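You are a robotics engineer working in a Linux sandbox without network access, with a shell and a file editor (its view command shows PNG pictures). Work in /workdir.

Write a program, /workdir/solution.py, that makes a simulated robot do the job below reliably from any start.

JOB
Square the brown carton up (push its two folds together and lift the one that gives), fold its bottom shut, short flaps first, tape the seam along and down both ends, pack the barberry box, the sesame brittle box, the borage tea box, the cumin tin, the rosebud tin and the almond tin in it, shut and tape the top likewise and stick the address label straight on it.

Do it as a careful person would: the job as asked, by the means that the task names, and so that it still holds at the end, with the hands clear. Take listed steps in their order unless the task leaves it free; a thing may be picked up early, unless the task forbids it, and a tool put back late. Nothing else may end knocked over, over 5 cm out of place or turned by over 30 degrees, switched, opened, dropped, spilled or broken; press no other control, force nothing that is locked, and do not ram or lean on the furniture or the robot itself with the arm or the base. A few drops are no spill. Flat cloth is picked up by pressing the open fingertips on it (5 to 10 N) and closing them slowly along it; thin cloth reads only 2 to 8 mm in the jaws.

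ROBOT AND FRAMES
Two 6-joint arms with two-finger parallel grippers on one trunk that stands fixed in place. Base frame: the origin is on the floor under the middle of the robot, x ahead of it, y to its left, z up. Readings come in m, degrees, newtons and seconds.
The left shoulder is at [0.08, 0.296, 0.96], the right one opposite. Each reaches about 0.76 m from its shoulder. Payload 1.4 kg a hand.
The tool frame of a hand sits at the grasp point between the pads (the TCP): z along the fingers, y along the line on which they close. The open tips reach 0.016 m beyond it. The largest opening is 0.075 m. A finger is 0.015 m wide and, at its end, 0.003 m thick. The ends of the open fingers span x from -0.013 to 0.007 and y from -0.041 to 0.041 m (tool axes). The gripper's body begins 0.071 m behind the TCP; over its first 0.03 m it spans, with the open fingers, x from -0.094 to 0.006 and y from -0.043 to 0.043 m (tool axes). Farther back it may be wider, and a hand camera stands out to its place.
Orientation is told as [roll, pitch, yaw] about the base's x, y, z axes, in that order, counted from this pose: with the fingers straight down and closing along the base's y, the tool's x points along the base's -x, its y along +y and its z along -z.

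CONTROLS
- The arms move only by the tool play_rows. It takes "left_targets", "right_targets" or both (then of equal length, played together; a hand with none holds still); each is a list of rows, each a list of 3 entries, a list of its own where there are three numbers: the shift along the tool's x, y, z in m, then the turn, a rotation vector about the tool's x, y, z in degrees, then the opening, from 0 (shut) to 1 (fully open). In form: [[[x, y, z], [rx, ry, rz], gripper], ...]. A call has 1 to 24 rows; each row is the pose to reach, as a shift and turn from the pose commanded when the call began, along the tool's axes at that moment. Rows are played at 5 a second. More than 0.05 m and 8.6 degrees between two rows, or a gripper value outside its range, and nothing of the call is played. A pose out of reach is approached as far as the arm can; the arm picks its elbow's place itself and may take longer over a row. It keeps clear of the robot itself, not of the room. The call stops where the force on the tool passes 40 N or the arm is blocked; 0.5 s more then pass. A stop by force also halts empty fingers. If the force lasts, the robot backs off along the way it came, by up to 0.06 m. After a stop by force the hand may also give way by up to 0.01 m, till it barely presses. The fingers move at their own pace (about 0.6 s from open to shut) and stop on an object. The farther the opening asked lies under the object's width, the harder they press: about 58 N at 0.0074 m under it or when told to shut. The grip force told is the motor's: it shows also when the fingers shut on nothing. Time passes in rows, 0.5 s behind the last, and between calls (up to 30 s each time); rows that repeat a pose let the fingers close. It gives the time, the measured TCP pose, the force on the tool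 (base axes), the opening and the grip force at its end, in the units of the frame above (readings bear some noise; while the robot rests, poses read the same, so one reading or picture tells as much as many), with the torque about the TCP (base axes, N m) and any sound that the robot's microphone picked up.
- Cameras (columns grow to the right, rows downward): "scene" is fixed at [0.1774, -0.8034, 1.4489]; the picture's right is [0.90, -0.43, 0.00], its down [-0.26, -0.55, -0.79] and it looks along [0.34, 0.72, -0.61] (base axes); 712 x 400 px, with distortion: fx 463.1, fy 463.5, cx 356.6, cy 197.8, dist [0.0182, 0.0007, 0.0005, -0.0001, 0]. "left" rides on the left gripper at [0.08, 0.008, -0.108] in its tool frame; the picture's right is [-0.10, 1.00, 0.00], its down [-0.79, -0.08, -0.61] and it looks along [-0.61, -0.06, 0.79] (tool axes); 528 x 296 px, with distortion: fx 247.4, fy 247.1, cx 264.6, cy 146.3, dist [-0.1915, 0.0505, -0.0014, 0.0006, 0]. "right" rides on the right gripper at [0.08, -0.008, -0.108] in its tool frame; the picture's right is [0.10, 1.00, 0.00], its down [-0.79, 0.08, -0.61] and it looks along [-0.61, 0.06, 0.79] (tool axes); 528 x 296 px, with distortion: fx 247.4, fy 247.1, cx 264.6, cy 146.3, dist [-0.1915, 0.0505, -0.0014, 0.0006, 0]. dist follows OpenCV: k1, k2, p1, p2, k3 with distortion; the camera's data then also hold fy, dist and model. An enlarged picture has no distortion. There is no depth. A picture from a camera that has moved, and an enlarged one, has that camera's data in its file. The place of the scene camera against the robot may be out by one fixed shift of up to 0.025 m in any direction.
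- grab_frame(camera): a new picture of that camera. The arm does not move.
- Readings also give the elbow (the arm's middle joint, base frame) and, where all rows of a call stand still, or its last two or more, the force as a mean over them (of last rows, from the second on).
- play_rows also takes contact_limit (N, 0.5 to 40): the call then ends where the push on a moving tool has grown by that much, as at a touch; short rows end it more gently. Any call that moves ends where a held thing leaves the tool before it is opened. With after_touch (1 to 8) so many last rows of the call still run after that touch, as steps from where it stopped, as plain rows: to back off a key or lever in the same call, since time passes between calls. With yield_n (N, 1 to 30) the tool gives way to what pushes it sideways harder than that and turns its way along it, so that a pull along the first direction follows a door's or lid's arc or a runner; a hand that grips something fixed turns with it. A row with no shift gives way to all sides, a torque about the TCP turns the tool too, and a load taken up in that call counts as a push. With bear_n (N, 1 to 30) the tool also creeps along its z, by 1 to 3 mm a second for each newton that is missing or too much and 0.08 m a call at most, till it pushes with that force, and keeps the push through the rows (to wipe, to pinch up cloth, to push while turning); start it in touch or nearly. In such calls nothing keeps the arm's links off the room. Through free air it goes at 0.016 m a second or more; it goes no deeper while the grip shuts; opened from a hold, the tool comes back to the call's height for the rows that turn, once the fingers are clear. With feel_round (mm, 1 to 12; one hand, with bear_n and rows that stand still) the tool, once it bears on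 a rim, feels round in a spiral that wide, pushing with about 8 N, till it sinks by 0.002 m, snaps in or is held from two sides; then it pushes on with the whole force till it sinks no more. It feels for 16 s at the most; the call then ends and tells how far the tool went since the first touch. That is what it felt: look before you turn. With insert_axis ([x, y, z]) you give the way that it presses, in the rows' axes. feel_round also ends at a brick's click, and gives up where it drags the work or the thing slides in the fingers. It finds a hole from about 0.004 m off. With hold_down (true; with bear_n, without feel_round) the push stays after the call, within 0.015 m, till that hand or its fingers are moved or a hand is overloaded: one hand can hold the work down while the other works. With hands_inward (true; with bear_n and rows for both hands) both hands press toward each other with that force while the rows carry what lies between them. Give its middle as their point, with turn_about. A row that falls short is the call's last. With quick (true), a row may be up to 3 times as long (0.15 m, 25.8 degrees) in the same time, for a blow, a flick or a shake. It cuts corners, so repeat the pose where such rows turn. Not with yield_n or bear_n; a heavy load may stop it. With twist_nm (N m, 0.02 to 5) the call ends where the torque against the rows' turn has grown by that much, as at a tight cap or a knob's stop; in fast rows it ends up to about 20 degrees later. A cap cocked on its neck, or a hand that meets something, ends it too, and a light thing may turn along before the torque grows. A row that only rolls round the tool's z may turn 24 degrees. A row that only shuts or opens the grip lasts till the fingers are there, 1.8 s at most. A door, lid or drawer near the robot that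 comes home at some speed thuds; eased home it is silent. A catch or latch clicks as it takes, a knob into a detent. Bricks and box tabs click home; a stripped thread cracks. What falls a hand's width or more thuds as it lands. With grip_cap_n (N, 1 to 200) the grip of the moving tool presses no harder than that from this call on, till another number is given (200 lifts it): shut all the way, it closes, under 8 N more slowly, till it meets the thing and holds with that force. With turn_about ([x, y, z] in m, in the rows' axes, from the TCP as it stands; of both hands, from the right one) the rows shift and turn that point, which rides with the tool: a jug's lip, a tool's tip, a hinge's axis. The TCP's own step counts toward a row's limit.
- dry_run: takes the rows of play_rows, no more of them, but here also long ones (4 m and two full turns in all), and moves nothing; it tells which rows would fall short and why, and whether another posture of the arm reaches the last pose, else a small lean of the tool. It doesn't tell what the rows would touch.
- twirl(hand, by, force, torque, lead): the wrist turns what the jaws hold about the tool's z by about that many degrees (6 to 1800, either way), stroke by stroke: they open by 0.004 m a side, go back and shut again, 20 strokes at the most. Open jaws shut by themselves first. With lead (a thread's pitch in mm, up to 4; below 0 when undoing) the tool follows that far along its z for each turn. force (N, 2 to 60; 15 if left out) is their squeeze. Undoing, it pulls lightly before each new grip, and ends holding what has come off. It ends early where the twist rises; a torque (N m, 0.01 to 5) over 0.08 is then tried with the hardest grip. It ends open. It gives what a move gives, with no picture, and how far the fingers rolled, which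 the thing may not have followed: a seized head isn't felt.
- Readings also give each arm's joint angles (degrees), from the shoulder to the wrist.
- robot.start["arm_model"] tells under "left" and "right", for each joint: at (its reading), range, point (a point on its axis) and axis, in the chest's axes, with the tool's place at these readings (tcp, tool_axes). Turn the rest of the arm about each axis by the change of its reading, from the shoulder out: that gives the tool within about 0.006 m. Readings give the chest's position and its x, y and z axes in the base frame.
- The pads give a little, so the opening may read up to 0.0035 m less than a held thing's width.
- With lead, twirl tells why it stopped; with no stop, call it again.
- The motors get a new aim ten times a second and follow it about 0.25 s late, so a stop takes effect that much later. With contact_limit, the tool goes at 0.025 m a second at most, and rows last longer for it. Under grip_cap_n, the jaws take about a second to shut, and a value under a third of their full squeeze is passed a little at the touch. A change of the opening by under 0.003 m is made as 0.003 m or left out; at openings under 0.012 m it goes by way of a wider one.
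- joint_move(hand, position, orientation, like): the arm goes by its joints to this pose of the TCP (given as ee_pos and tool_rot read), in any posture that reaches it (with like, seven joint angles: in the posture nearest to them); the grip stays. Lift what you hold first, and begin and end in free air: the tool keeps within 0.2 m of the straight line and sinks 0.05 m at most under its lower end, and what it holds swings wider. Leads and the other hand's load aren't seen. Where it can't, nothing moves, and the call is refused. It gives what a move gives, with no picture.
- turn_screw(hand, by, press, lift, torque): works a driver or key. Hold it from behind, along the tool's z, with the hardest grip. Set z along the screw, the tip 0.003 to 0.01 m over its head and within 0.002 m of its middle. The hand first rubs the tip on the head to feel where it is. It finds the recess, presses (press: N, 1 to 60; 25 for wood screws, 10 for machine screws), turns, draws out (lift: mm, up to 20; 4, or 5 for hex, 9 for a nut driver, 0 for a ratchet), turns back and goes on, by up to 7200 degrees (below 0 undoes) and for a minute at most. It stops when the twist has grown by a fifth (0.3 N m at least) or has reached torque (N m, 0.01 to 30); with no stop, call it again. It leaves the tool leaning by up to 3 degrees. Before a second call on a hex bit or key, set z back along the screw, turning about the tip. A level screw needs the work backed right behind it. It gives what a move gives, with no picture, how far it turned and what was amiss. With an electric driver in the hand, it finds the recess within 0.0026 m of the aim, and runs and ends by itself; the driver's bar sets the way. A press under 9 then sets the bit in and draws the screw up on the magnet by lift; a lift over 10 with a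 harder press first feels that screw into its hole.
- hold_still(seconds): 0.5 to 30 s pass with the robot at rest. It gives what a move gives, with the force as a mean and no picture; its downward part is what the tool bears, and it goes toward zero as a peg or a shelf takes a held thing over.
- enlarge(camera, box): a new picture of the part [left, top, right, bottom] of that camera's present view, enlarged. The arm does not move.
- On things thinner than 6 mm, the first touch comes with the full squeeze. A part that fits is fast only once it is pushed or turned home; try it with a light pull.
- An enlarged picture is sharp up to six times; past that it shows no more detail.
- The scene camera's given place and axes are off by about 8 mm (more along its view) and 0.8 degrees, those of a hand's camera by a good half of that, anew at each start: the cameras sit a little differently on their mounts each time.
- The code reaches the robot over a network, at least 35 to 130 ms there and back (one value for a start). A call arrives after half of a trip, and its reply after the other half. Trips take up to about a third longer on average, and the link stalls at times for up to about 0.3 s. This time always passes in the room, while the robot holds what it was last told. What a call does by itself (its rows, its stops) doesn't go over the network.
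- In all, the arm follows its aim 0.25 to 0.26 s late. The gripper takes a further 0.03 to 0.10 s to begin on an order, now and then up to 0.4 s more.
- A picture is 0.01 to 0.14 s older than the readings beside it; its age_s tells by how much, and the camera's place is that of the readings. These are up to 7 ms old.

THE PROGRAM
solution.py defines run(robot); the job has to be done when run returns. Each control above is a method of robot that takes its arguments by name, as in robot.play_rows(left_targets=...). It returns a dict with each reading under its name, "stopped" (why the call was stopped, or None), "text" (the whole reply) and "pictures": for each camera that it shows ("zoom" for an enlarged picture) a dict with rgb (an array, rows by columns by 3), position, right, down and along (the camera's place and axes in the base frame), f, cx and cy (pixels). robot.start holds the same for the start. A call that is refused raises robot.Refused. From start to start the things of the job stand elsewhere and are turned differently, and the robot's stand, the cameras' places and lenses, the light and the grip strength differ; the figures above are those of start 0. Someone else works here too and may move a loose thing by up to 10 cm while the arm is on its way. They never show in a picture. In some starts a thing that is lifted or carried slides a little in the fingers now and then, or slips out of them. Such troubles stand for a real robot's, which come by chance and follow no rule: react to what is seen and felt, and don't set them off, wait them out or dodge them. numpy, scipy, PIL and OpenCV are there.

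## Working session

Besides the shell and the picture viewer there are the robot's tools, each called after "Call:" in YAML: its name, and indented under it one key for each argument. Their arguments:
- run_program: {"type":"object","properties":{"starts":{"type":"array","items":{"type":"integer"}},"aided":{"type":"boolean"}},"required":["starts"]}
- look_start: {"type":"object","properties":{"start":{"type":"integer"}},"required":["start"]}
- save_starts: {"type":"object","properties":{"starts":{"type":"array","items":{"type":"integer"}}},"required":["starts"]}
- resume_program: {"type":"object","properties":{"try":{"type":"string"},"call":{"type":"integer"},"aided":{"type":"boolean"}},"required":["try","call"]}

Start 0 reads:
clock: 0.0
left_ee_pos: [0.3113, 0.2433, 0.9554]
left_tool_rot: [-0.2, -0.2, 0.0]
left_ft_force: [0.5, 0.3, 0.7]
left_wrist_torque: [-0.01, -0.01, 0.02]
left_grip_width: 0.075
left_grip_force: 0.0
left_joint angles: [10.7, 6.3, 0.0, 103.5, 69.9, 89.8, 10.7]
left_elbow: [0.108, 0.2911, 1.222]
right_ee_pos: [0.2707, -0.0422, 0.955]
right_tool_rot: [0.0, -0.4, 0.2]
right_ft_force: [-0.3, -0.3, 1.1]
right_wrist_torque: [-0.03, 0.02, -0.01]
right_grip_width: 0.075
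right_grip_force: 0.0
right_joint angles: [45.5, 19.7, 0.0, 86.9, 73.0, 90.3, 45.3]
right_elbow: [0.1372, -0.222, 1.208]
chest position: [0.0, 0.0001, 0.9599]
chest axes: [[1.0, -0.0002, 0.0], [0.0002, 1.0, 0.0], [0.0, 0.0, 1.0]]
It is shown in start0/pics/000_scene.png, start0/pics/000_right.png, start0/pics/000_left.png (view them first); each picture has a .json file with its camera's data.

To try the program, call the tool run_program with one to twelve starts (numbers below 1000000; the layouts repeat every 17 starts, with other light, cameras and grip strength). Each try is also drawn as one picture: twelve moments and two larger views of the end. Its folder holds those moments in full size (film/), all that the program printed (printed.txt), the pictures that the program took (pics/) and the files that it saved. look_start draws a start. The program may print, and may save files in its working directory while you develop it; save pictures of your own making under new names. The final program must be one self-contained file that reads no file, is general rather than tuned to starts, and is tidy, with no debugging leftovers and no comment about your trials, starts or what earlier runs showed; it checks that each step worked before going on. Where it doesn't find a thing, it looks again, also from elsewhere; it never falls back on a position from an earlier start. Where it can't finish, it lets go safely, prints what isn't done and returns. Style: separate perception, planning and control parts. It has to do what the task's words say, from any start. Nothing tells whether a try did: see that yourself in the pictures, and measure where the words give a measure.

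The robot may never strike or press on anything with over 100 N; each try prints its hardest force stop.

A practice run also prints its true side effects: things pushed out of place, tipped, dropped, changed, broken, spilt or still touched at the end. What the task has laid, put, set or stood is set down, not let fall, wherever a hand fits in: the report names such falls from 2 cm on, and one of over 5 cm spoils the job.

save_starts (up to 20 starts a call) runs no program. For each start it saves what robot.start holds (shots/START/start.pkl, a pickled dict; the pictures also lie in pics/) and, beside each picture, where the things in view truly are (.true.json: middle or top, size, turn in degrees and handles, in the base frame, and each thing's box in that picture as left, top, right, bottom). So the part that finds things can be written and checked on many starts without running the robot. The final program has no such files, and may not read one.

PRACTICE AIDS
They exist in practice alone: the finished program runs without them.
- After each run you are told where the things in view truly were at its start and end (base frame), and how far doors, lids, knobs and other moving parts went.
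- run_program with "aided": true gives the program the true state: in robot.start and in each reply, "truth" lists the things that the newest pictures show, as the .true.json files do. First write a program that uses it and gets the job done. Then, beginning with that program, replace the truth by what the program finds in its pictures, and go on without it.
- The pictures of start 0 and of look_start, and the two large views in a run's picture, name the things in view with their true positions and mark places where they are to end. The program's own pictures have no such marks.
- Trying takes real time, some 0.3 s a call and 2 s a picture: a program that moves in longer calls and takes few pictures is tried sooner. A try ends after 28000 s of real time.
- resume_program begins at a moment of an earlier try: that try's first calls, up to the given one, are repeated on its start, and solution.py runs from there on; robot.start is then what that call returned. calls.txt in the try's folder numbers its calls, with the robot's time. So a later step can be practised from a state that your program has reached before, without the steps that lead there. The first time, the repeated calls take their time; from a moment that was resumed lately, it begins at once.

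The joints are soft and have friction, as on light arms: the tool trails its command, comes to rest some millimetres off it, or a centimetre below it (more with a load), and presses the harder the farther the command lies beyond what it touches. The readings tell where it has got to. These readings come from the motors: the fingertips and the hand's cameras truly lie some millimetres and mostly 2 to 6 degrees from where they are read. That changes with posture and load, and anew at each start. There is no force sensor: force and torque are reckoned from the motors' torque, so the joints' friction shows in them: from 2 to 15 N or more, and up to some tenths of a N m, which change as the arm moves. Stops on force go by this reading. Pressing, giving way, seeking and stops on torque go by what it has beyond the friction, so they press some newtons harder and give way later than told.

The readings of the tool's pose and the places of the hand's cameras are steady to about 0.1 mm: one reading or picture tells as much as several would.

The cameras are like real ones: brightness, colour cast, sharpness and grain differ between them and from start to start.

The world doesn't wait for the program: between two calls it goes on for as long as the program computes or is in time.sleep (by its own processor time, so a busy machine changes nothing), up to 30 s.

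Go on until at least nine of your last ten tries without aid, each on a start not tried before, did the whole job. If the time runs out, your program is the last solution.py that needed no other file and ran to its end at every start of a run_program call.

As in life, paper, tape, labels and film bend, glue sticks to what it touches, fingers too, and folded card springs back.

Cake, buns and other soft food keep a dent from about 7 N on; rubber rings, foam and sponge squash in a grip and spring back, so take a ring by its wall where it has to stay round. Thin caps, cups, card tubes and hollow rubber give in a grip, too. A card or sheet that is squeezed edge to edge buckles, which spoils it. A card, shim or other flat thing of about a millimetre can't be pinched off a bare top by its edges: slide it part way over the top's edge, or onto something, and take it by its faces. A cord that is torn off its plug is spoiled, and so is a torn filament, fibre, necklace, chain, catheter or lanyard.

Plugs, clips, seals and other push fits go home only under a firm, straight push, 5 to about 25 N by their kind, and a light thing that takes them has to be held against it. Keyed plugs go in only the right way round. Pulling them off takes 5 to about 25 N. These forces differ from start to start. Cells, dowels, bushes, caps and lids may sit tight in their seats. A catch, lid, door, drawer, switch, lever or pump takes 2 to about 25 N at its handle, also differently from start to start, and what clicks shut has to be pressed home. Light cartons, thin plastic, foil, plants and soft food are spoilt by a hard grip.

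```bash
cd /workdir; ls -laR . | head -50; nproc; free -g; python3 -c "import sys; print(sys.version)"; pip list 2>/dev/null
```

```text
.:
total 16
drwxr-xr-x  4 agent agent 4096 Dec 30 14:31 .
drwxr-xr-x 22 root  root  4096 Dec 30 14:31 ..
drwxr-xr-x  2 agent agent 4096 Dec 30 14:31 pics
drwxr-xr-x  3 agent agent 4096 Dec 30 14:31 start0

./pics:
total 8
drwxr-xr-x 2 agent agent 4096 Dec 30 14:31 .
drwxr-xr-x 4 agent agent 4096 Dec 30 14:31 ..

./start0:
total 12
drwxr-xr-x 3 agent agent 4096 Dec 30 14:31 .
drwxr-xr-x 4 agent agent 4096 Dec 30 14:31 ..
drwxr-xr-x 2 agent agent 4096 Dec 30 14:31 pics

./start0/pics:
total 792
drwxr-xr-x 2 agent agent   4096 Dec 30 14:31 .
drwxr-xr-x 3 agent agent   4096 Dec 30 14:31 ..
-rw-r--r-- 1 agent agent    278 Jan  1  1970 000_left.json
-rw-r--r-- 1 agent agent 219358 Jan  1  1970 000_left.png
-rw-r--r-- 1 agent agent    279 Jan  1  1970 000_right.json
-rw-r--r-- 1 agent agent 194092 Jan  1  1970 000_right.png
-rw-r--r-- 1 agent agent    277 Jan  1  1970 000_scene.json
-rw-r--r-- 1 agent agent 370734 Jan  1  1970 000_scene.png
2
               total        used        free      shared  buff/cache   available
Mem:               3           0           3           0           0           3
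Swap:              0           0           0
3.13.15 (main, Aug  5 2026, 12:25:43) [GCC 15.3.0]
```

View /workdir/start0/pics/000_scene.png

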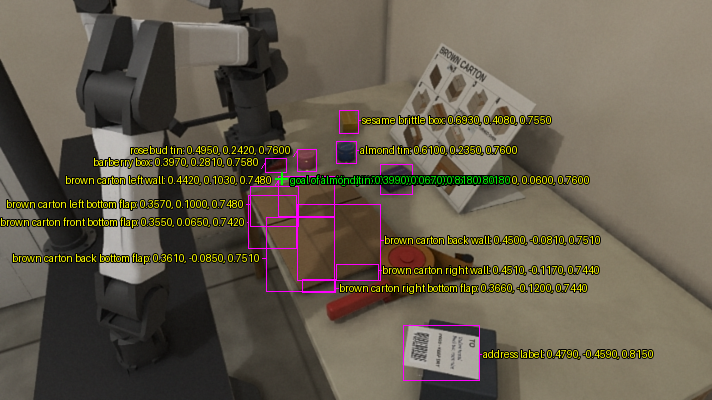

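View /workdir/start0/pics/000_right.png

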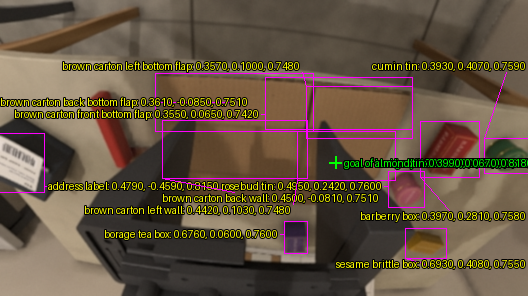

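View /workdir/start0/pics/000_left.png

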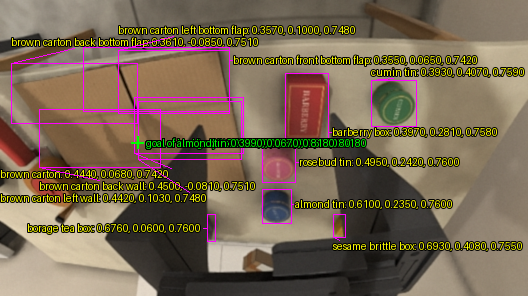

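Call:
save_starts:
  starts: [0,1,2,3,4,5,6,7,8,9,10,11,12,13,14,15,16]

```text
shots/0: start.pkl, pics/000_scene.true.json, pics/000_right.true.json, pics/000_left.true.json
shots/1: start.pkl, pics/000_scene.true.json, pics/000_right.true.json, pics/000_left.true.json
shots/2: start.pkl, pics/000_scene.true.json, pics/000_right.true.json, pics/000_left.true.json
shots/3: start.pkl, pics/000_scene.true.json, pics/000_right.true.json, pics/000_left.true.json
shots/4: start.pkl, pics/000_scene.true.json, pics/000_right.true.json, pics/000_left.true.json
shots/5: start.pkl, pics/000_scene.true.json, pics/000_right.true.json, pics/000_left.true.json
shots/6: start.pkl, pics/000_scene.true.json, pics/000_right.true.json, pics/000_left.true.json
shots/7: start.pkl, pics/000_scene.true.json, pics/000_right.true.json, pics/000_left.true.json
shots/8: start.pkl, pics/000_scene.true.json, pics/000_right.true.json, pics/000_left.true.json
shots/9: start.pkl, pics/000_scene.true.json, pics/000_right.true.json, pics/000_left.true.json
shots/10: start.pkl, pics/000_scene.true.json, pics/000_right.true.json, pics/000_left.true.json
shots/11: start.pkl, pics/000_scene.true.json, pics/000_right.true.json, pics/000_left.true.json
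shots/12: start.pkl, pics/000_scene.true.json, pics/000_right.true.json, pics/000_left.true.json
shots/13: start.pkl, pics/000_scene.true.json, pics/000_right.true.json, pics/000_left.true.json
shots/14: start.pkl, pics/000_scene.true.json, pics/000_right.true.json, pics/000_left.true.json
shots/15: start.pkl, pics/000_scene.true.json, pics/000_right.true.json, pics/000_left.true.json
shots/16: start.pkl, pics/000_scene.true.json, pics/000_right.true.json, pics/000_left.true.json
```

```bash
cd /workdir; cat start0/pics/*.json; python3 -c "
import numpy, scipy, PIL, cv2; print(numpy.__version__, scipy.__version__, PIL.__version__, cv2.__version__)"; python3 -c "import matplotlib" ; python3 -c "import mujoco"; which gcc g++
```

```text
{"position": [0.2311, 0.2519, 1.0634], "right": [0.0982, 0.9951, -0.0053], "down": [0.7848, -0.0742, 0.6153], "along": [0.612, -0.0646, -0.7882], "f": 247.4, "cx": 264.6, "cy": 146.3, "fy": 247.1, "dist": [-0.1915, 0.0505, -0.0014, 0.0006, 0], "model": "radial", "age_s": 0.052}{"position": [0.1897, -0.0506, 1.0621], "right": [-0.0997, 0.9951, -0.0017], "down": [0.7823, 0.0794, 0.6178], "along": [0.6148, 0.0604, -0.7864], "f": 247.4, "cx": 264.6, "cy": 146.3, "fy": 247.1, "dist": [-0.1915, 0.0505, -0.0014, 0.0006, 0], "model": "radial", "age_s": 0.021}{"position": [0.1774, -0.8034, 1.4489], "right": [0.9043, -0.4268, 0.0], "down": [-0.2602, -0.5513, -0.7927], "along": [0.3384, 0.7169, -0.6096], "f": 463.1, "cx": 356.6, "cy": 197.8, "fy": 463.5, "dist": [0.0182, 0.0007, 0.0005, -0.0001, 0], "model": "radial", "age_s": 0.049}2.3.5 1.16.1 12.3.0 4.12.0Traceback (most recent call last):
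  File "<string>", line 1, in <module>
    import matplotlib
ModuleNotFoundError: No module named 'matplotlib'
which: no gcc in (/usr/local/sbin:/usr/local/bin:/usr/sbin:/usr/bin:/sbin:/bin)
which: no g++ in (/usr/local/sbin:/usr/local/bin:/usr/sbin:/usr/bin:/sbin:/bin)
```

```bash
cd /workdir; ls -R shots/0; cat shots/0/pics/000_scene.true.json; echo; python3 -c "
import pickle
d=pickle.load(open('shots/0/start.pkl','rb'))
for k,v in d.items():
    if k=='pictures':
        for c,p in v.items():
            print(c,{a:(b.shape if hasattr(b,'shape') else b) for a,b in p.items()})
    else: print(k,':',v)
"
```

```text
shots/0:
pics
start.pkl

shots/0/pics:
000_left.json
000_left.png
000_left.true.json
000_right.json
000_right.png
000_right.true.json
000_scene.json
000_scene.png
000_scene.true.json
{"time_s": 0.0, "things": [{"name": "brown carton", "centre": [0.444, 0.068, 0.742], "size": [0.22, 0.101, 0.004], "yaw": -88.0, "tilt": 0, "foot_top_z": [0.74, 0.744]}, {"name": "barberry box", "centre": [0.397, 0.281, 0.758], "size": [0.084, 0.05, 0.036], "yaw": -3.0, "tilt": 0, "foot_top_z": [0.74, 0.776], "box": [265, 158, 286, 172]}, {"name": "brown carton inside", "top": [0.399, 0.067, 0.818], "size": [0.208, 0.138], "yaw": -88.0}, {"name": "sesame brittle box", "centre": [0.693, 0.408, 0.755], "size": [0.09, 0.048, 0.03], "yaw": -106.0, "tilt": 0, "foot_top_z": [0.74, 0.77], "box": [339, 110, 358, 133]}, {"name": "borage tea box", "centre": [0.676, 0.06, 0.76], "size": [0.072, 0.046, 0.04], "yaw": 10.0, "tilt": 0, "foot_top_z": [0.74, 0.78], "box": [380, 164, 412, 194]}, {"name": "cumin tin", "centre": [0.393, 0.407, 0.759], "size": [0.05, 0.05, 0.038], "yaw": -2.0, "tilt": 0, "foot_top_z": [0.74, 0.778]}, {"name": "rosebud tin", "centre": [0.495, 0.242, 0.76], "size":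 [0.052, 0.052, 0.04], "yaw": 177.0, "tilt": 0, "foot_top_z": [0.74, 0.78], "box": [297, 149, 316, 171]}, {"name": "almond tin", "centre": [0.61, 0.235, 0.76], "size": [0.054, 0.054, 0.04], "yaw": 11.0, "tilt": 0, "foot_top_z": [0.74, 0.78], "box": [336, 141, 356, 163]}, {"name": "address label", "centre": [0.479, -0.459, 0.815], "size": [0.076, 0.114, 0.0], "yaw": -127.0, "tilt": 0, "foot_top_z": [0.814, 0.816], "box": [403, 325, 479, 380]}, {"name": "brown carton back bottom flap", "centre": [0.361, -0.085, 0.751], "handles": [[0.333, -0.122, 0.751]], "moves": "turns", "axis": [0.04, -1.0, 0.0], "pivot": [0.399, -0.084, 0.751], "now": 0.0, "shut_open": [90.0, 0.0], "box": [266, 217, 334, 291]}, {"name": "brown carton right bottom flap", "centre": [0.366, -0.12, 0.744], "handles": [[0.336, -0.097, 0.744]], "moves": "turns", "axis": [-0.04, 1.0, -0.03], "pivot": [0.405, -0.118, 0.744], "now": -0.0, "shut_open": [90.0, 0.0], "box": [302, 279, 335, 292]}, {"name": "brown carton front bottom flap", "centre": [0.355, 0.065, 0.742], "handles": [[0.324, 0.099, 0.742]], "moves": "turns", "axis": [-0.04, 1.0, 0.0], "pivot": [0.393, 0.066, 0.742], "now": 0.0, "shut_open": [90.0, 0.0], "box": [248, 195, 296, 248]}, {"name": "brown carton left bottom flap", "centre": [0.357, 0.1, 0.748], "handles": [[0.329, 0.075, 0.749]], "moves": "turns", "axis": [0.04, -1.0, 0.03], "pivot": [0.396, 0.102, 0.748], "now": 0.0, "shut_open": [90.0, 0.0], "box": [250, 186, 298, 226]}, {"name": "brown carton back wall", "centre": [0.45, -0.081, 0.751], "moves": "turns", "axis": [-1.0, -0.04, 0.0], "pivot": [0.454, -0.191, 0.749], "now": 178.0, "shut_open": [90.0, 0.0], "box": [297, 204, 380, 280]}, {"name": "brown carton left wall", "centre": [0.442, 0.103, 0.748], "moves": "turns", "axis": [-1.0, -0.04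, 0.0], "pivot": [0.445, 0.028, 0.749], "now": 2.0, "shut_open": [90.0, 0.0], "box": [278, 176, 334, 216]}, {"name": "brown carton right wall", "centre": [0.451, -0.117, 0.744], "moves": "turns", "axis": [-1.0, -0.04, 0.0], "pivot": [0.448, -0.042, 0.743], "now": 2.0, "shut_open": [90.0, 0.0], "box": [336, 264, 378, 280]}]}
stopped : None
text : clock: 0.0
left_ee_pos: [0.3113, 0.2433, 0.9554]
left_tool_rot: [-0.2, -0.2, 0.0]
left_ft_force: [0.5, 0.3, 0.7]
left_wrist_torque: [-0.01, -0.01, 0.02]
left_grip_width: 0.075
left_grip_force: 0.0
left_joint angles: [10.7, 6.3, 0.0, 103.5, 69.9, 89.8, 10.7]
left_elbow: [0.108, 0.2911, 1.222]
right_ee_pos: [0.2707, -0.0422, 0.955]
right_tool_rot: [0.0, -0.4, 0.2]
right_ft_force: [-0.3, -0.3, 1.1]
right_wrist_torque: [-0.03, 0.02, -0.01]
right_grip_width: 0.075
right_grip_force: 0.0
right_joint angles: [45.5, 19.7, 0.0, 86.9, 73.0, 90.3, 45.3]
right_elbow: [0.1372, -0.222, 1.208]
chest position: [0.0, 0.0001, 0.9599]
chest axes: [[1.0, -0.0002, 0.0], [0.0002, 1.0, 0.0], [0.0, 0.0, 1.0]]
clock : 0.0
left_ee_pos : [0.3113, 0.2433, 0.9554]
left_tool_rot : [-0.2, -0.2, 0.0]
left_ft_force : [0.5, 0.3, 0.7]
left_wrist_torque : [-0.01, -0.01, 0.02]
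left_grip_width : 0.075
left_grip_force : 0.0
left_joint angles : [10.7, 6.3, 0.0, 103.5, 69.9, 89.8, 10.7]
left_elbow : [0.108, 0.2911, 1.222]
right_ee_pos : [0.2707, -0.0422, 0.955]
right_tool_rot : [0.0, -0.4, 0.2]
right_ft_force : [-0.3, -0.3, 1.1]
right_wrist_torque : [-0.03, 0.02, -0.01]
right_grip_width : 0.075
right_grip_force : 0.0
right_joint angles : [45.5, 19.7, 0.0, 86.9, 73.0, 90.3, 45.3]
right_elbow : [0.1372, -0.222, 1.208]
chest position : [0.0, 0.0001, 0.9599]
chest axes : [[1.0, -0.0002, 0.0], [0.0002, 1.0, 0.0], [0.0, 0.0, 1.0]]
scene {'position': (3,), 'right': (3,), 'down': (3,), 'along': (3,), 'f': 463.1, 'cx': 356.6, 'cy': 197.8, 'fy': 463.5, 'dist': (5,), 'model': 'radial', 'age_s': 0.049, 'rgb': (400, 712, 3)}
right {'position': (3,), 'right': (3,), 'down': (3,), 'along': (3,), 'f': 247.4, 'cx': 264.6, 'cy': 146.3, 'fy': 247.1, 'dist': (5,), 'model': 'radial', 'age_s': 0.021, 'rgb': (296, 528, 3)}
left {'position': (3,), 'right': (3,), 'down': (3,), 'along': (3,), 'f': 247.4, 'cx': 264.6, 'cy': 146.3, 'fy': 247.1, 'dist': (5,), 'model': 'radial', 'age_s': 0.052, 'rgb': (296, 528, 3)}
arm_model : {'left': {'at': [10.74, 6.26, 0.0, 103.54, 69.94, 89.8, 10.75], 'range': [[-148.0, 173.0], [-88.0, 118.0], [0.0, 0.0], [2.0, 175.0], [-88.0, 88.0], [2.0, 178.0], [-118.0, 118.0]], 'point': [[0.06, 0.3, -0.0409], [0.0796, 0.2962, 0.0], [0.0796, 0.2962, 0.0], [0.1079, 0.2909, 0.2624], [0.3544, 0.2441, 0.2359], [0.3935, 0.2367, 0.1621], [0.3548, 0.2439, 0.1266]], 'axis': [[0.0, 0.0, -1.0], [0.1864, 0.9825, 0.0], [0.0, 0.0, 0.0], [0.1864, 0.9825, 0.0], [0.1864, 0.9825, 0.0], [0.9825, -0.1864, 0.0045], [-0.0038, 0.0043, 1.0]], 'slides': [False, False, False, False, False, False, False], 'tcp': [0.3113, 0.2434, -0.0046], 'tool_axes': [[-1.0, -0.0002, -0.0038],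 [-0.0001, 1.0, -0.0043], [0.0038, -0.0043, -1.0]]}, 'right': {'at': [45.46, 19.74, 0.0, 86.93, 73.01, 90.28, 45.28], 'range': [[-148.0, 173.0], [-88.0, 118.0], [0.0, 0.0], [2.0, 175.0], [-88.0, 88.0], [2.0, 178.0], [-118.0, 118.0]], 'point': [[0.06, -0.3, -0.0409], [0.074, -0.2857, 0.0], [0.074, -0.2857, 0.0], [0.1366, -0.2222, 0.2485], [0.3133, -0.0426, 0.2357], [0.3413, -0.0142, 0.1619], [0.3138, -0.0423, 0.1264]], 'axis': [[0.0, 0.0, 1.0], [-0.7127, 0.7015, 0.0], [0.0, 0.0, 0.0], [-0.7127, 0.7015, 0.0], [-0.7127, 0.7015, 0.0], [-0.7014, -0.7127, -0.0057], [0.0074, 0.0007, -1.0]], 'slides': [False, False, False, False, False, False, False], 'tcp': [0.2708, -0.0424, -0.0049], 'tool_axes': [[-1.0, -0.0031, -0.0075], [-0.0031, 1.0, 0.0007], [0.0074, 0.0007, -1.0]]}}
```

View /workdir/shots/0/pics/000_scene.png

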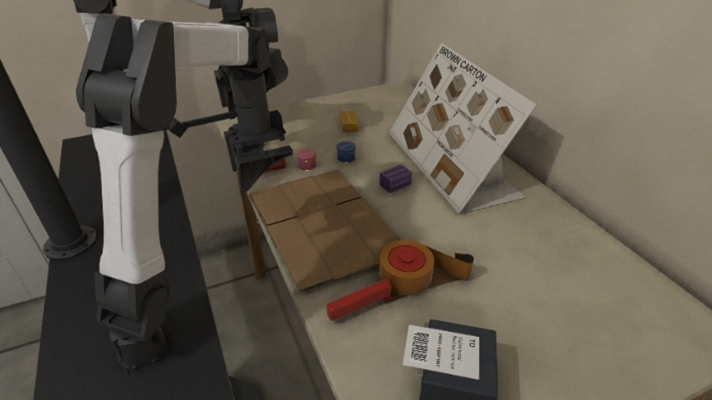

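```bash
cd /workdir; mkdir -p dev view; cat > dev/mont.py <<'E'
import sys
from PIL import Image, ImageDraw
def mont(files,out,cols=3,scale=1.0,labels=None):
    ims=[Image.open(f).convert('RGB') if isinstance(f,str) else f for f in files]
    if scale!=1: ims=[i.resize((int(i.width*scale),int(i.height*scale)),Image.LANCZOS) for i in ims]
    w=max(i.width for i in ims);h=max(i.height for i in ims)
    rows=(len(ims)+cols-1)//cols
    M=Image.new('RGB',(w*cols,h*rows))
    for k,i in enumerate(ims):
        M.paste(i,((k%cols)*w,(k//cols)*h))
        t=labels[k] if labels else (files[k][-40:] if isinstance(files[k],str) else str(k))
        ImageDraw.Draw(M).text(((k%cols)*w+3,(k//cols)*h+3),t,fill=(0,255,255))
    M.save(out)
if __name__=='__main__':
    mont(sys.argv[4:],sys.argv[1],int(sys.argv[2]),float(sys.argv[3]))
E
python3 dev/mont.py view/a.png 3 0.9 $(for i in 1 2 3 4 5 6 7 8 9; do echo shots/$i/pics/000_scene.png; done)
python3 dev/mont.py view/b.png 3 0.9 $(for i in 10 11 12 13 14 15 16; do echo shots/$i/pics/000_scene.png; done)
python3 - <<'E'
import json,pickle
for i in range(17):
    T={}
    for c in ['scene','left','right']:
        for t in json.load(open(f'shots/{i}/pics/000_{c}.true.json'))['things']: T[t['name']]=t
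    d=pickle.load(open(f'shots/{i}/start.pkl','rb'))
    print('==',i,d['left_ee_pos'],d['right_ee_pos'],d['chest position'],d['scene'] if 'scene' in d else d['pictures']['scene']['position'])
    for n,t in T.items():
        if 'size' in t: print('  ',n,t.get('centre',t.get('top')),t['size'],t['yaw'])
E
```

```text
== 0 [0.3113, 0.2433, 0.9554] [0.2707, -0.0422, 0.955] [0.0, 0.0001, 0.9599] [ 0.1774 -0.8034  1.4489]
   brown carton [0.444, 0.068, 0.742] [0.22, 0.101, 0.004] -88.0
   barberry box [0.397, 0.281, 0.758] [0.084, 0.05, 0.036] -3.0
   brown carton inside [0.399, 0.067, 0.818] [0.208, 0.138] -88.0
   sesame brittle box [0.693, 0.408, 0.755] [0.09, 0.048, 0.03] -106.0
   borage tea box [0.676, 0.06, 0.76] [0.072, 0.046, 0.04] 10.0
   cumin tin [0.393, 0.407, 0.759] [0.05, 0.05, 0.038] -2.0
   rosebud tin [0.495, 0.242, 0.76] [0.052, 0.052, 0.04] 177.0
   almond tin [0.61, 0.235, 0.76] [0.054, 0.054, 0.04] 11.0
   address label [0.479, -0.459, 0.815] [0.076, 0.114, 0.0] -127.0
== 1 [0.2859, 0.5694, 0.9561] [0.2704, -0.046, 0.9557] [0.0, 0.0001, 0.96] [ 0.0245 -0.8419  1.869 ]
   brown carton [0.505, 0.025, 0.742] [0.22, 0.101, 0.004] -90.0
   barberry box [0.354, 0.188, 0.758] [0.084, 0.05, 0.036] 74.0
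   brown carton inside [0.46, 0.025, 0.818] [0.208, 0.138] -90.0
   sesame brittle box [0.693, 0.108, 0.755] [0.09, 0.048, 0.03] 18.0
   borage tea box [0.512, 0.234, 0.76] [0.072, 0.046, 0.04] -37.0
   cumin tin [0.666, 0.256, 0.759] [0.05, 0.05, 0.038] 32.0
   rosebud tin [0.508, 0.332, 0.76] [0.052, 0.052, 0.04] -98.0
   almond tin [0.61, 0.396, 0.76] [0.054, 0.054, 0.04] 67.0
   address label [0.56, -0.49, 0.815] [0.076, 0.114, 0.0] -90.0
== 2 [0.3576, 0.3672, 0.9551] [0.2718, -0.0355, 0.9554] [0.0, 0.0, 0.9599] [0.2659 0.5353 1.6724]
   brown carton [0.473, 0.071, 0.742] [0.22, 0.101, 0.004] -88.0
   barberry box [0.369, 0.34, 0.758] [0.084, 0.05, 0.036] 169.0
   brown carton inside [0.428, 0.07, 0.818] [0.208, 0.138] -88.0
   sesame brittle box [0.437, 0.236, 0.755] [0.09, 0.048, 0.03] -179.0
   borage tea box [0.654, 0.427, 0.76] [0.072, 0.046, 0.04] -49.0
   cumin tin [0.5, 0.365, 0.759] [0.05, 0.05, 0.038] -20.0
   rosebud tin [0.396, 0.436, 0.76] [0.052, 0.052, 0.04] 31.0
   almond tin [0.639, 0.215, 0.76] [0.054, 0.054, 0.04] -8.0
   address label [0.517, -0.475, 0.815] [0.076, 0.114, 0.0] -52.0
   red tape gun [0.456, -0.258, 0.769] [0.307, 0.125, 0.058] 8.0
== 3 [0.2795, 0.1817, 1.0135] [0.2628, -0.0717, 1.0018] [-0.0001, 0.0, 0.9599] [ 0.2749 -0.6787  1.6473]
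   brown carton [0.387, 0.019, 0.742] [0.22, 0.101, 0.004] -79.0
   barberry box [0.517, 0.302, 0.758] [0.084, 0.05, 0.036] 75.0
   brown carton inside [0.344, 0.01, 0.818] [0.208, 0.138] -79.0
   sesame brittle box [0.624, 0.383, 0.755] [0.09, 0.048, 0.03] 128.0
   borage tea box [0.626, 0.225, 0.76] [0.072, 0.046, 0.04] -11.0
   cumin tin [0.414, 0.323, 0.759] [0.05, 0.05, 0.038] -89.0
   rosebud tin [0.397, 0.412, 0.76] [0.052, 0.052, 0.04] 39.0
   almond tin [0.562, 0.139, 0.76] [0.054, 0.054, 0.04] 178.0
   address label [0.456, -0.532, 0.815] [0.076, 0.114, 0.0] -125.0
== 4 [0.3032, 0.3511, 0.9556] [0.272, -0.0005, 0.9546] [0.0, -0.0001, 0.96] [-0.7301 -1.4414  2.1424]
   brown carton [0.376, 0.088, 0.742] [0.22, 0.101, 0.004] -84.0
   barberry box [0.3, 0.323, 0.758] [0.084, 0.05, 0.036] -156.0
   brown carton inside [0.331, 0.084, 0.818] [0.208, 0.138] -84.0
   sesame brittle box [0.568, 0.303, 0.755] [0.09, 0.048, 0.03] 111.0
   borage tea box [0.444, 0.316, 0.76] [0.072, 0.046, 0.04] -10.0
   cumin tin [0.292, 0.475, 0.759] [0.05, 0.05, 0.038] -97.0
   rosebud tin [0.445, 0.412, 0.76] [0.052, 0.052, 0.04] 98.0
   almond tin [0.435, 0.549, 0.76] [0.054, 0.054, 0.04] 152.0
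   address label [0.455, -0.415, 0.815] [0.076, 0.114, 0.0] -97.0
== 5 [0.2181, 0.51, 0.9752] [0.2722, -0.031, 0.9936] [0.0001, 0.0001, 0.9602] [0.2246 0.6174 1.6405]
   brown carton [0.435, 0.019, 0.742] [0.22, 0.101, 0.004] -64.0
   barberry box [0.387, 0.226, 0.758] [0.084, 0.05, 0.036] 142.0
   brown carton inside [0.394, 0.0, 0.818] [0.208, 0.138] -64.0
   sesame brittle box [0.701, 0.415, 0.755] [0.09, 0.048, 0.03] -48.0
   borage tea box [0.638, 0.234, 0.76] [0.072, 0.046, 0.04] -117.0
   cumin tin [0.559, 0.392, 0.759] [0.05, 0.05, 0.038] 42.0
   rosebud tin [0.434, 0.407, 0.76] [0.052, 0.052, 0.04] 132.0
   almond tin [0.498, 0.28, 0.76] [0.054, 0.054, 0.04] 104.0
   address label [0.511, -0.507, 0.815] [0.076, 0.114, 0.0] -116.0
== 6 [0.3073, 0.2478, 1.0193] [0.2733, -0.0167, 0.9551] [0.0001, -0.0002, 0.9601] [ 0.1501 -0.549   1.6363]
   barberry box [0.369, 0.366, 0.758] [0.084, 0.05, 0.036] 66.0
   brown carton inside [0.46, 0.075, 0.818] [0.208, 0.138] -90.0
   sesame brittle box [0.515, 0.295, 0.755] [0.09, 0.048, 0.03] -95.0
   borage tea box [0.499, 0.433, 0.76] [0.072, 0.046, 0.04] 177.0
   cumin tin [0.647, 0.305, 0.759] [0.05, 0.05, 0.038] -107.0
   rosebud tin [0.677, 0.17, 0.76] [0.052, 0.052, 0.04] -102.0
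   almond tin [0.714, 0.412, 0.76] [0.054, 0.054, 0.04] 141.0
   address label [0.56, -0.44, 0.815] [0.076, 0.114, 0.0] -90.0
== 7 [0.3101, 0.2442, 0.9821] [0.2741, 0.0029, 0.9555] [0.0001, -0.0, 0.9599] [-0.0056 -0.9405  1.7611]
   brown carton [0.398, 0.059, 0.742] [0.22, 0.101, 0.004] -85.0
   barberry box [0.356, 0.477, 0.758] [0.084, 0.05, 0.036] -8.0
   brown carton inside [0.354, 0.055, 0.818] [0.208, 0.138] -85.0
   sesame brittle box [0.415, 0.356, 0.755] [0.09, 0.048, 0.03] 69.0
   borage tea box [0.56, 0.303, 0.76] [0.072, 0.046, 0.04] -118.0
   cumin tin [0.378, 0.244, 0.759] [0.05, 0.05, 0.038] -31.0
   rosebud tin [0.31, 0.385, 0.76] [0.052, 0.052, 0.04] -150.0
   almond tin [0.579, 0.161, 0.76] [0.054, 0.054, 0.04] -130.0
   address label [0.409, -0.471, 0.815] [0.076, 0.114, 0.0] -84.0
== 8 [0.2906, 0.2688, 0.955] [0.2724, 0.011, 0.9555] [-0.0001, 0.0001, 0.96] [ 0.1882 -0.6103  1.578 ]
   barberry box [0.636, 0.499, 0.758] [0.084, 0.05, 0.036] 174.0
   brown carton inside [0.46, 0.125, 0.818] [0.208, 0.138] -90.0
   sesame brittle box [0.562, 0.327, 0.755] [0.09, 0.048, 0.03] 147.0
   borage tea box [0.673, 0.249, 0.76] [0.072, 0.046, 0.04] -111.0
   cumin tin [0.375, 0.496, 0.759] [0.05, 0.05, 0.038] -49.0
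   rosebud tin [0.394, 0.415, 0.76] [0.052, 0.052, 0.04] -14.0
   almond tin [0.702, 0.408, 0.76] [0.054, 0.054, 0.04] -156.0
   address label [0.56, -0.39, 0.815] [0.076, 0.114, 0.0] -90.0
== 9 [0.225, 0.507, 0.9957] [0.2686, -0.0522, 0.9952] [0.0002, -0.0, 0.96] [ 0.2574 -0.856   1.4165]
   brown carton [0.447, -0.001, 0.742] [0.22, 0.101, 0.004] -76.0
   barberry box [0.518, 0.204, 0.758] [0.084, 0.05, 0.036] 36.0
   brown carton inside [0.404, -0.013, 0.818] [0.208, 0.138] -76.0
   sesame brittle box [0.535, 0.331, 0.755] [0.09, 0.048, 0.03] -161.0
   borage tea box [0.623, 0.444, 0.76] [0.072, 0.046, 0.04] -174.0
   cumin tin [0.385, 0.299, 0.759] [0.05, 0.05, 0.038] -78.0
   rosebud tin [0.456, 0.499, 0.76] [0.052, 0.052, 0.04] 125.0
   almond tin [0.705, 0.146, 0.76] [0.054, 0.054, 0.04] 176.0
   address label [0.501, -0.52, 0.815] [0.076, 0.114, 0.0] -61.0
== 10 [0.1941, 0.6259, 0.9496] [0.2694, 0.0099, 0.9553] [-0.0, -0.0, 0.96] [0.2474 0.6934 1.7504]
   brown carton [0.426, 0.104, 0.742] [0.22, 0.101, 0.004] -123.0
   barberry box [0.369, 0.377, 0.758] [0.084, 0.05, 0.036] 9.0
   brown carton inside [0.389, 0.128, 0.818] [0.208, 0.138] -123.0
   sesame brittle box [0.523, 0.414, 0.755] [0.09, 0.048, 0.03] 91.0
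   borage tea box [0.475, 0.597, 0.76] [0.072, 0.046, 0.04] -83.0
   cumin tin [0.525, 0.301, 0.759] [0.05, 0.05, 0.038] 38.0
   rosebud tin [0.445, 0.486, 0.76] [0.052, 0.052, 0.04] 18.0
   almond tin [0.265, 0.408, 0.76] [0.054, 0.054, 0.04] 158.0
   address label [0.574, -0.398, 0.815] [0.076, 0.114, 0.0] -104.0
== 11 [0.2741, 0.3564, 0.9549] [0.2724, 0.0137, 0.9554] [-0.0001, 0.0001, 0.96] [-0.9116 -2.0415  2.2553]
   brown carton [0.456, 0.185, 0.742] [0.22, 0.101, 0.004] -84.0
   barberry box [0.309, 0.391, 0.758] [0.084, 0.05, 0.036] -179.0
   brown carton inside [0.412, 0.18, 0.818] [0.208, 0.138] -84.0
   sesame brittle box [0.475, 0.408, 0.755] [0.09, 0.048, 0.03] -99.0
   borage tea box [0.567, 0.38, 0.76] [0.072, 0.046, 0.04] -93.0
   cumin tin [0.302, 0.481, 0.759] [0.05, 0.05, 0.038] -152.0
   rosebud tin [0.447, 0.532, 0.76] [0.052, 0.052, 0.04] -18.0
   almond tin [0.326, 0.591, 0.76] [0.054, 0.054, 0.04] -43.0
   address label [0.395, -0.358, 0.815] [0.076, 0.114, 0.0] -90.0
   red tape gun [0.445, -0.158, 0.769] [0.307, 0.125, 0.058] -6.0
== 12 [0.2377, 0.6013, 0.9567] [0.2705, -0.031, 0.9557] [0.0, -0.0001, 0.9601] [0.2545 0.1499 1.8595]
   brown carton [0.505, 0.125, 0.742] [0.22, 0.101, 0.004] -90.0
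   barberry box [0.381, 0.286, 0.758] [0.084, 0.05, 0.036] -171.0
   brown carton inside [0.46, 0.125, 0.818] [0.208, 0.138] -90.0
   sesame brittle box [0.723, 0.37, 0.755] [0.09, 0.048, 0.03] 120.0
   borage tea box [0.692, 0.161, 0.76] [0.072, 0.046, 0.04] -44.0
   cumin tin [0.59, 0.45, 0.759] [0.05, 0.05, 0.038] 136.0
   rosebud tin [0.519, 0.317, 0.76] [0.052, 0.052, 0.04] 61.0
   almond tin [0.685, 0.52, 0.76] [0.054, 0.054, 0.04] 73.0
   address label [0.56, -0.39, 0.815] [0.076, 0.114, 0.0] -90.0
   red tape gun [0.518, -0.236, 0.769] [0.307, 0.125, 0.058] 2.0
== 13 [0.3063, 0.3019, 0.9551] [0.272, -0.0172, 0.9554] [0.0, 0.0, 0.96] [ 0.0925 -0.8158  1.4074]
   brown carton [0.398, 0.084, 0.742] [0.22, 0.101, 0.004] -90.0
   barberry box [0.627, 0.404, 0.758] [0.084, 0.05, 0.036] -34.0
   brown carton inside [0.353, 0.084, 0.818] [0.208, 0.138] -90.0
   sesame brittle box [0.387, 0.292, 0.755] [0.09, 0.048, 0.03] 38.0
   borage tea box [0.587, 0.266, 0.76] [0.072, 0.046, 0.04] -62.0
   cumin tin [0.424, 0.397, 0.759] [0.05, 0.05, 0.038] -56.0
   rosebud tin [0.282, 0.316, 0.76] [0.052, 0.052, 0.04] 137.0
   almond tin [0.305, 0.409, 0.76] [0.054, 0.054, 0.04] -60.0
   address label [0.558, -0.449, 0.815] [0.076, 0.114, 0.0] -81.0
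== 14 [0.3604, 0.2361, 0.9543] [0.323, -0.0849, 0.9553] [0.0, -0.0001, 0.9601] [-0.1338 -0.8499  1.8884]
   brown carton [0.405, -0.025, 0.742] [0.22, 0.101, 0.004] -90.0
   barberry box [0.292, 0.157, 0.758] [0.084, 0.05, 0.036] 9.0
   brown carton inside [0.36, -0.025, 0.818] [0.208, 0.138] -90.0
   sesame brittle box [0.461, 0.211, 0.755] [0.09, 0.048, 0.03] 145.0
   borage tea box [0.593, -0.113, 0.76] [0.072, 0.046, 0.04] 27.0
   cumin tin [0.298, 0.381, 0.759] [0.05, 0.05, 0.038] -84.0
   rosebud tin [0.259, 0.279, 0.76] [0.052, 0.052, 0.04] 131.0
   almond tin [0.62, 0.273, 0.76] [0.054, 0.054, 0.04] -130.0
   address label [0.46, -0.54, 0.815] [0.076, 0.114, 0.0] -90.0
== 15 [0.3167, 0.2369, 0.9812] [0.2717, -0.0372, 0.9552] [0.0001, 0.0001, 0.9599] [ 0.172  -0.8594  1.3837]
   brown carton [0.47, 0.058, 0.742] [0.22, 0.101, 0.004] -90.0
   barberry box [0.267, 0.325, 0.758] [0.084, 0.05, 0.036] -83.0
   brown carton inside [0.425, 0.058, 0.818] [0.208, 0.138] -90.0
   sesame brittle box [0.442, 0.457, 0.755] [0.09, 0.048, 0.03] 81.0
   borage tea box [0.618, 0.25, 0.76] [0.072, 0.046, 0.04] 4.0
   cumin tin [0.485, 0.266, 0.759] [0.05, 0.05, 0.038] 5.0
   rosebud tin [0.328, 0.53, 0.76] [0.052, 0.052, 0.04] 65.0
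   almond tin [0.352, 0.276, 0.76] [0.054, 0.054, 0.04] -155.0
   address label [0.483, -0.478, 0.815] [0.076, 0.114, 0.0] -63.0
== 16 [0.2475, 0.481, 0.9767] [0.262, -0.0818, 0.9866] [0.0, 0.0, 0.96] [ 0.1685 -0.732   1.5856]
   brown carton [0.48, -0.032, 0.742] [0.22, 0.101, 0.004] -74.0
   barberry box [0.711, 0.262, 0.758] [0.084, 0.05, 0.036] -138.0
   brown carton inside [0.437, -0.045, 0.818] [0.208, 0.138] -74.0
   sesame brittle box [0.488, 0.17, 0.755] [0.09, 0.048, 0.03] 72.0
   borage tea box [0.681, 0.102, 0.76] [0.072, 0.046, 0.04] 79.0
   cumin tin [0.512, 0.373, 0.759] [0.05, 0.05, 0.038] -65.0
   rosebud tin [0.588, 0.142, 0.76] [0.052, 0.052, 0.04] -101.0
   almond tin [0.476, 0.287, 0.76] [0.054, 0.054, 0.04] -58.0
   address label [0.453, -0.553, 0.815] [0.076, 0.114, 0.0] -85.0
```

View /workdir/view/a.png

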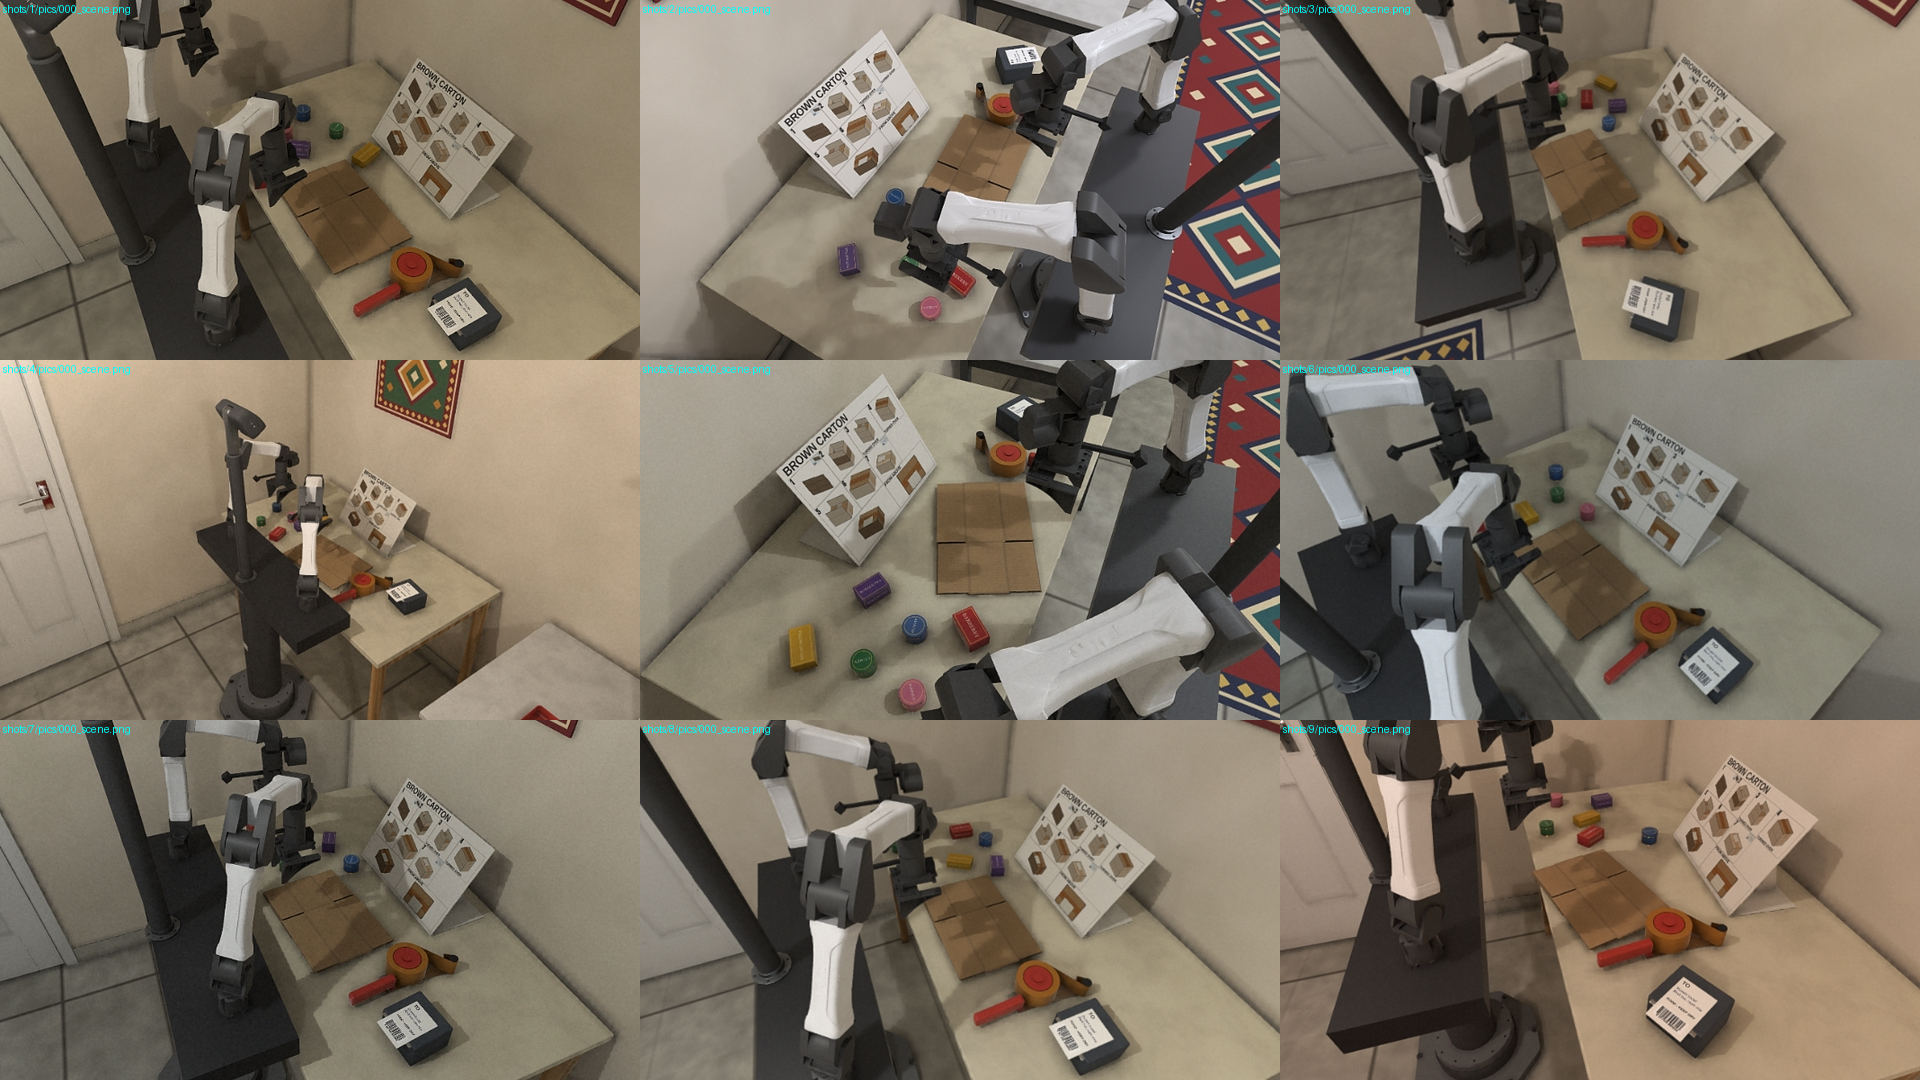

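View /workdir/view/b.png

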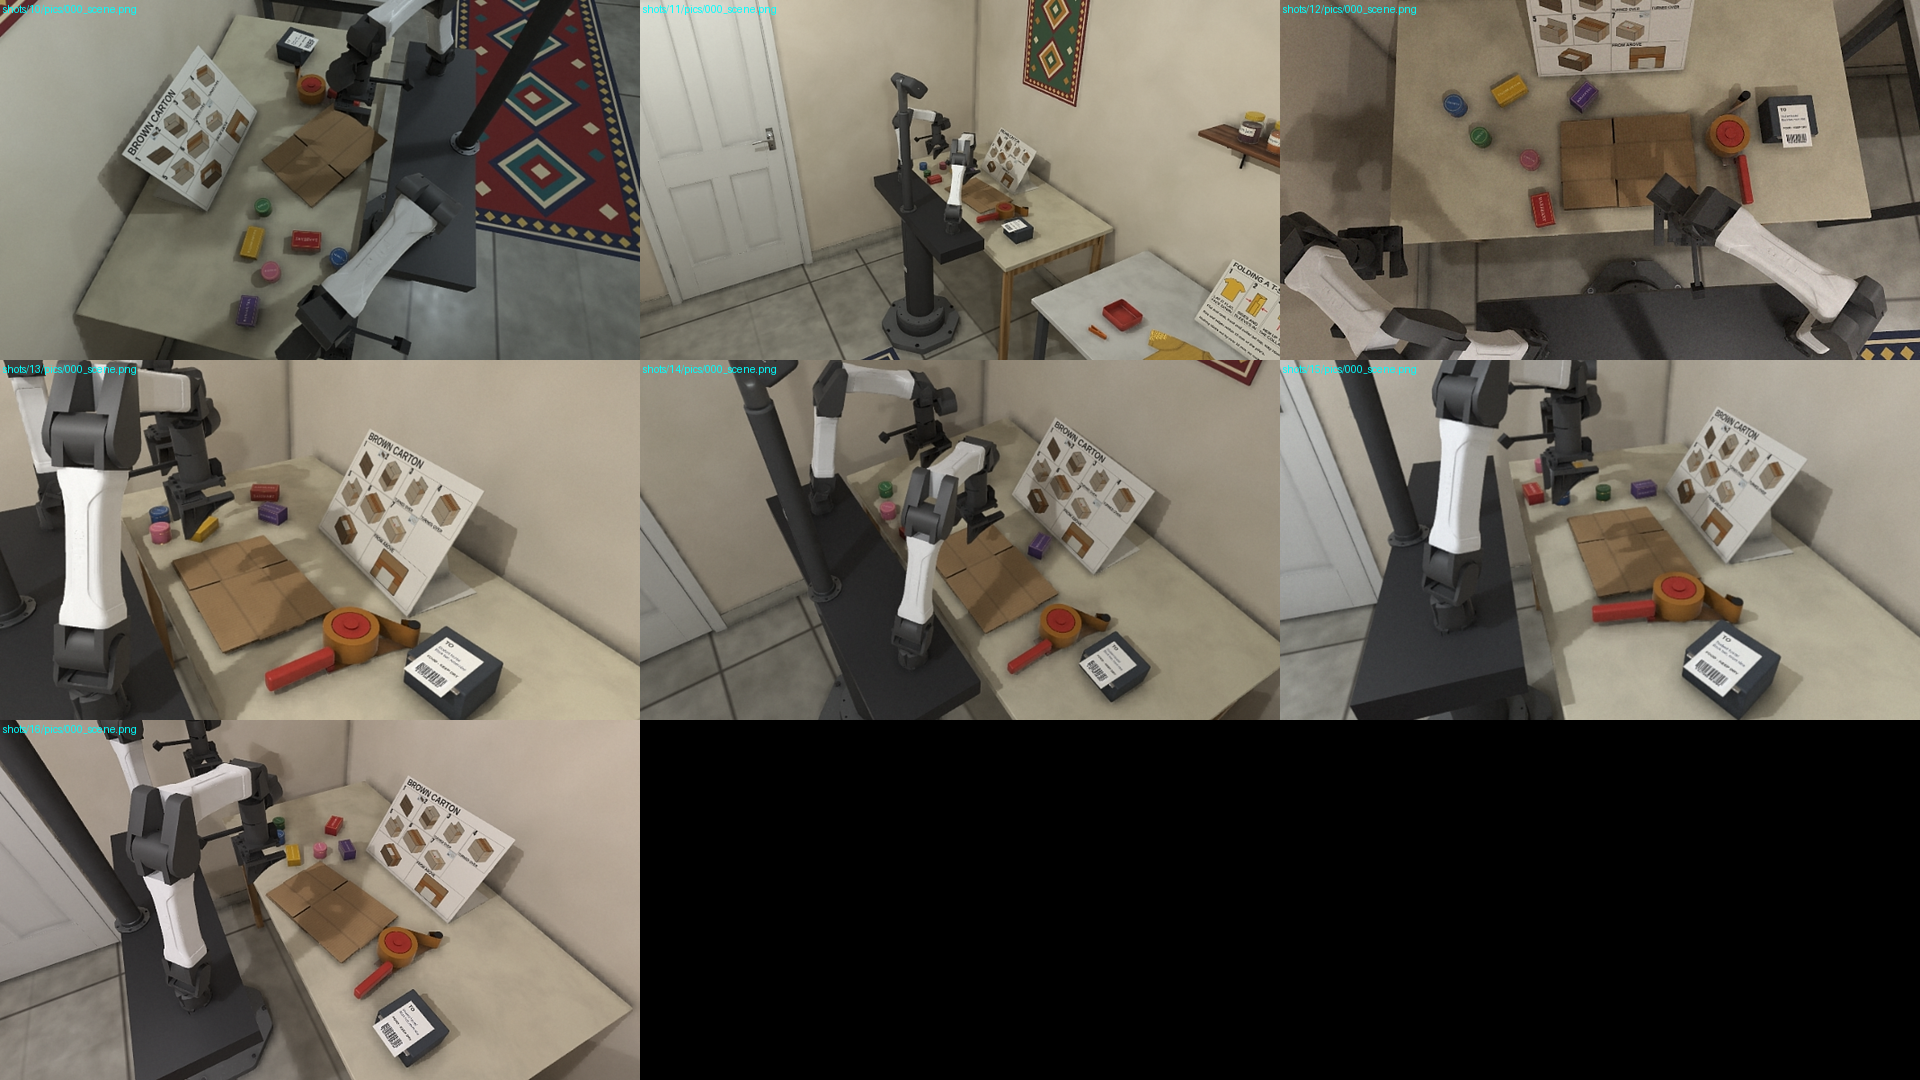

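```bash
cd /workdir; cat > solution.py <<'E'
import numpy as np
def run(robot):
    print(robot.start.get('truth'))
    print([a for a in dir(robot) if not a.startswith('_')])
    for box in ([365,70,550,250],[290,260,480,380],[440,300,570,400],[185,190,380,310]):
        r=robot.enlarge(camera='scene',box=box)
        print(r.keys(), r['text'])
        print({k:(v.shape if hasattr(v,'shape') and v.size>5 else v) for k,v in r['pictures']['zoom'].items()})
E
```

```text
(no output)
```

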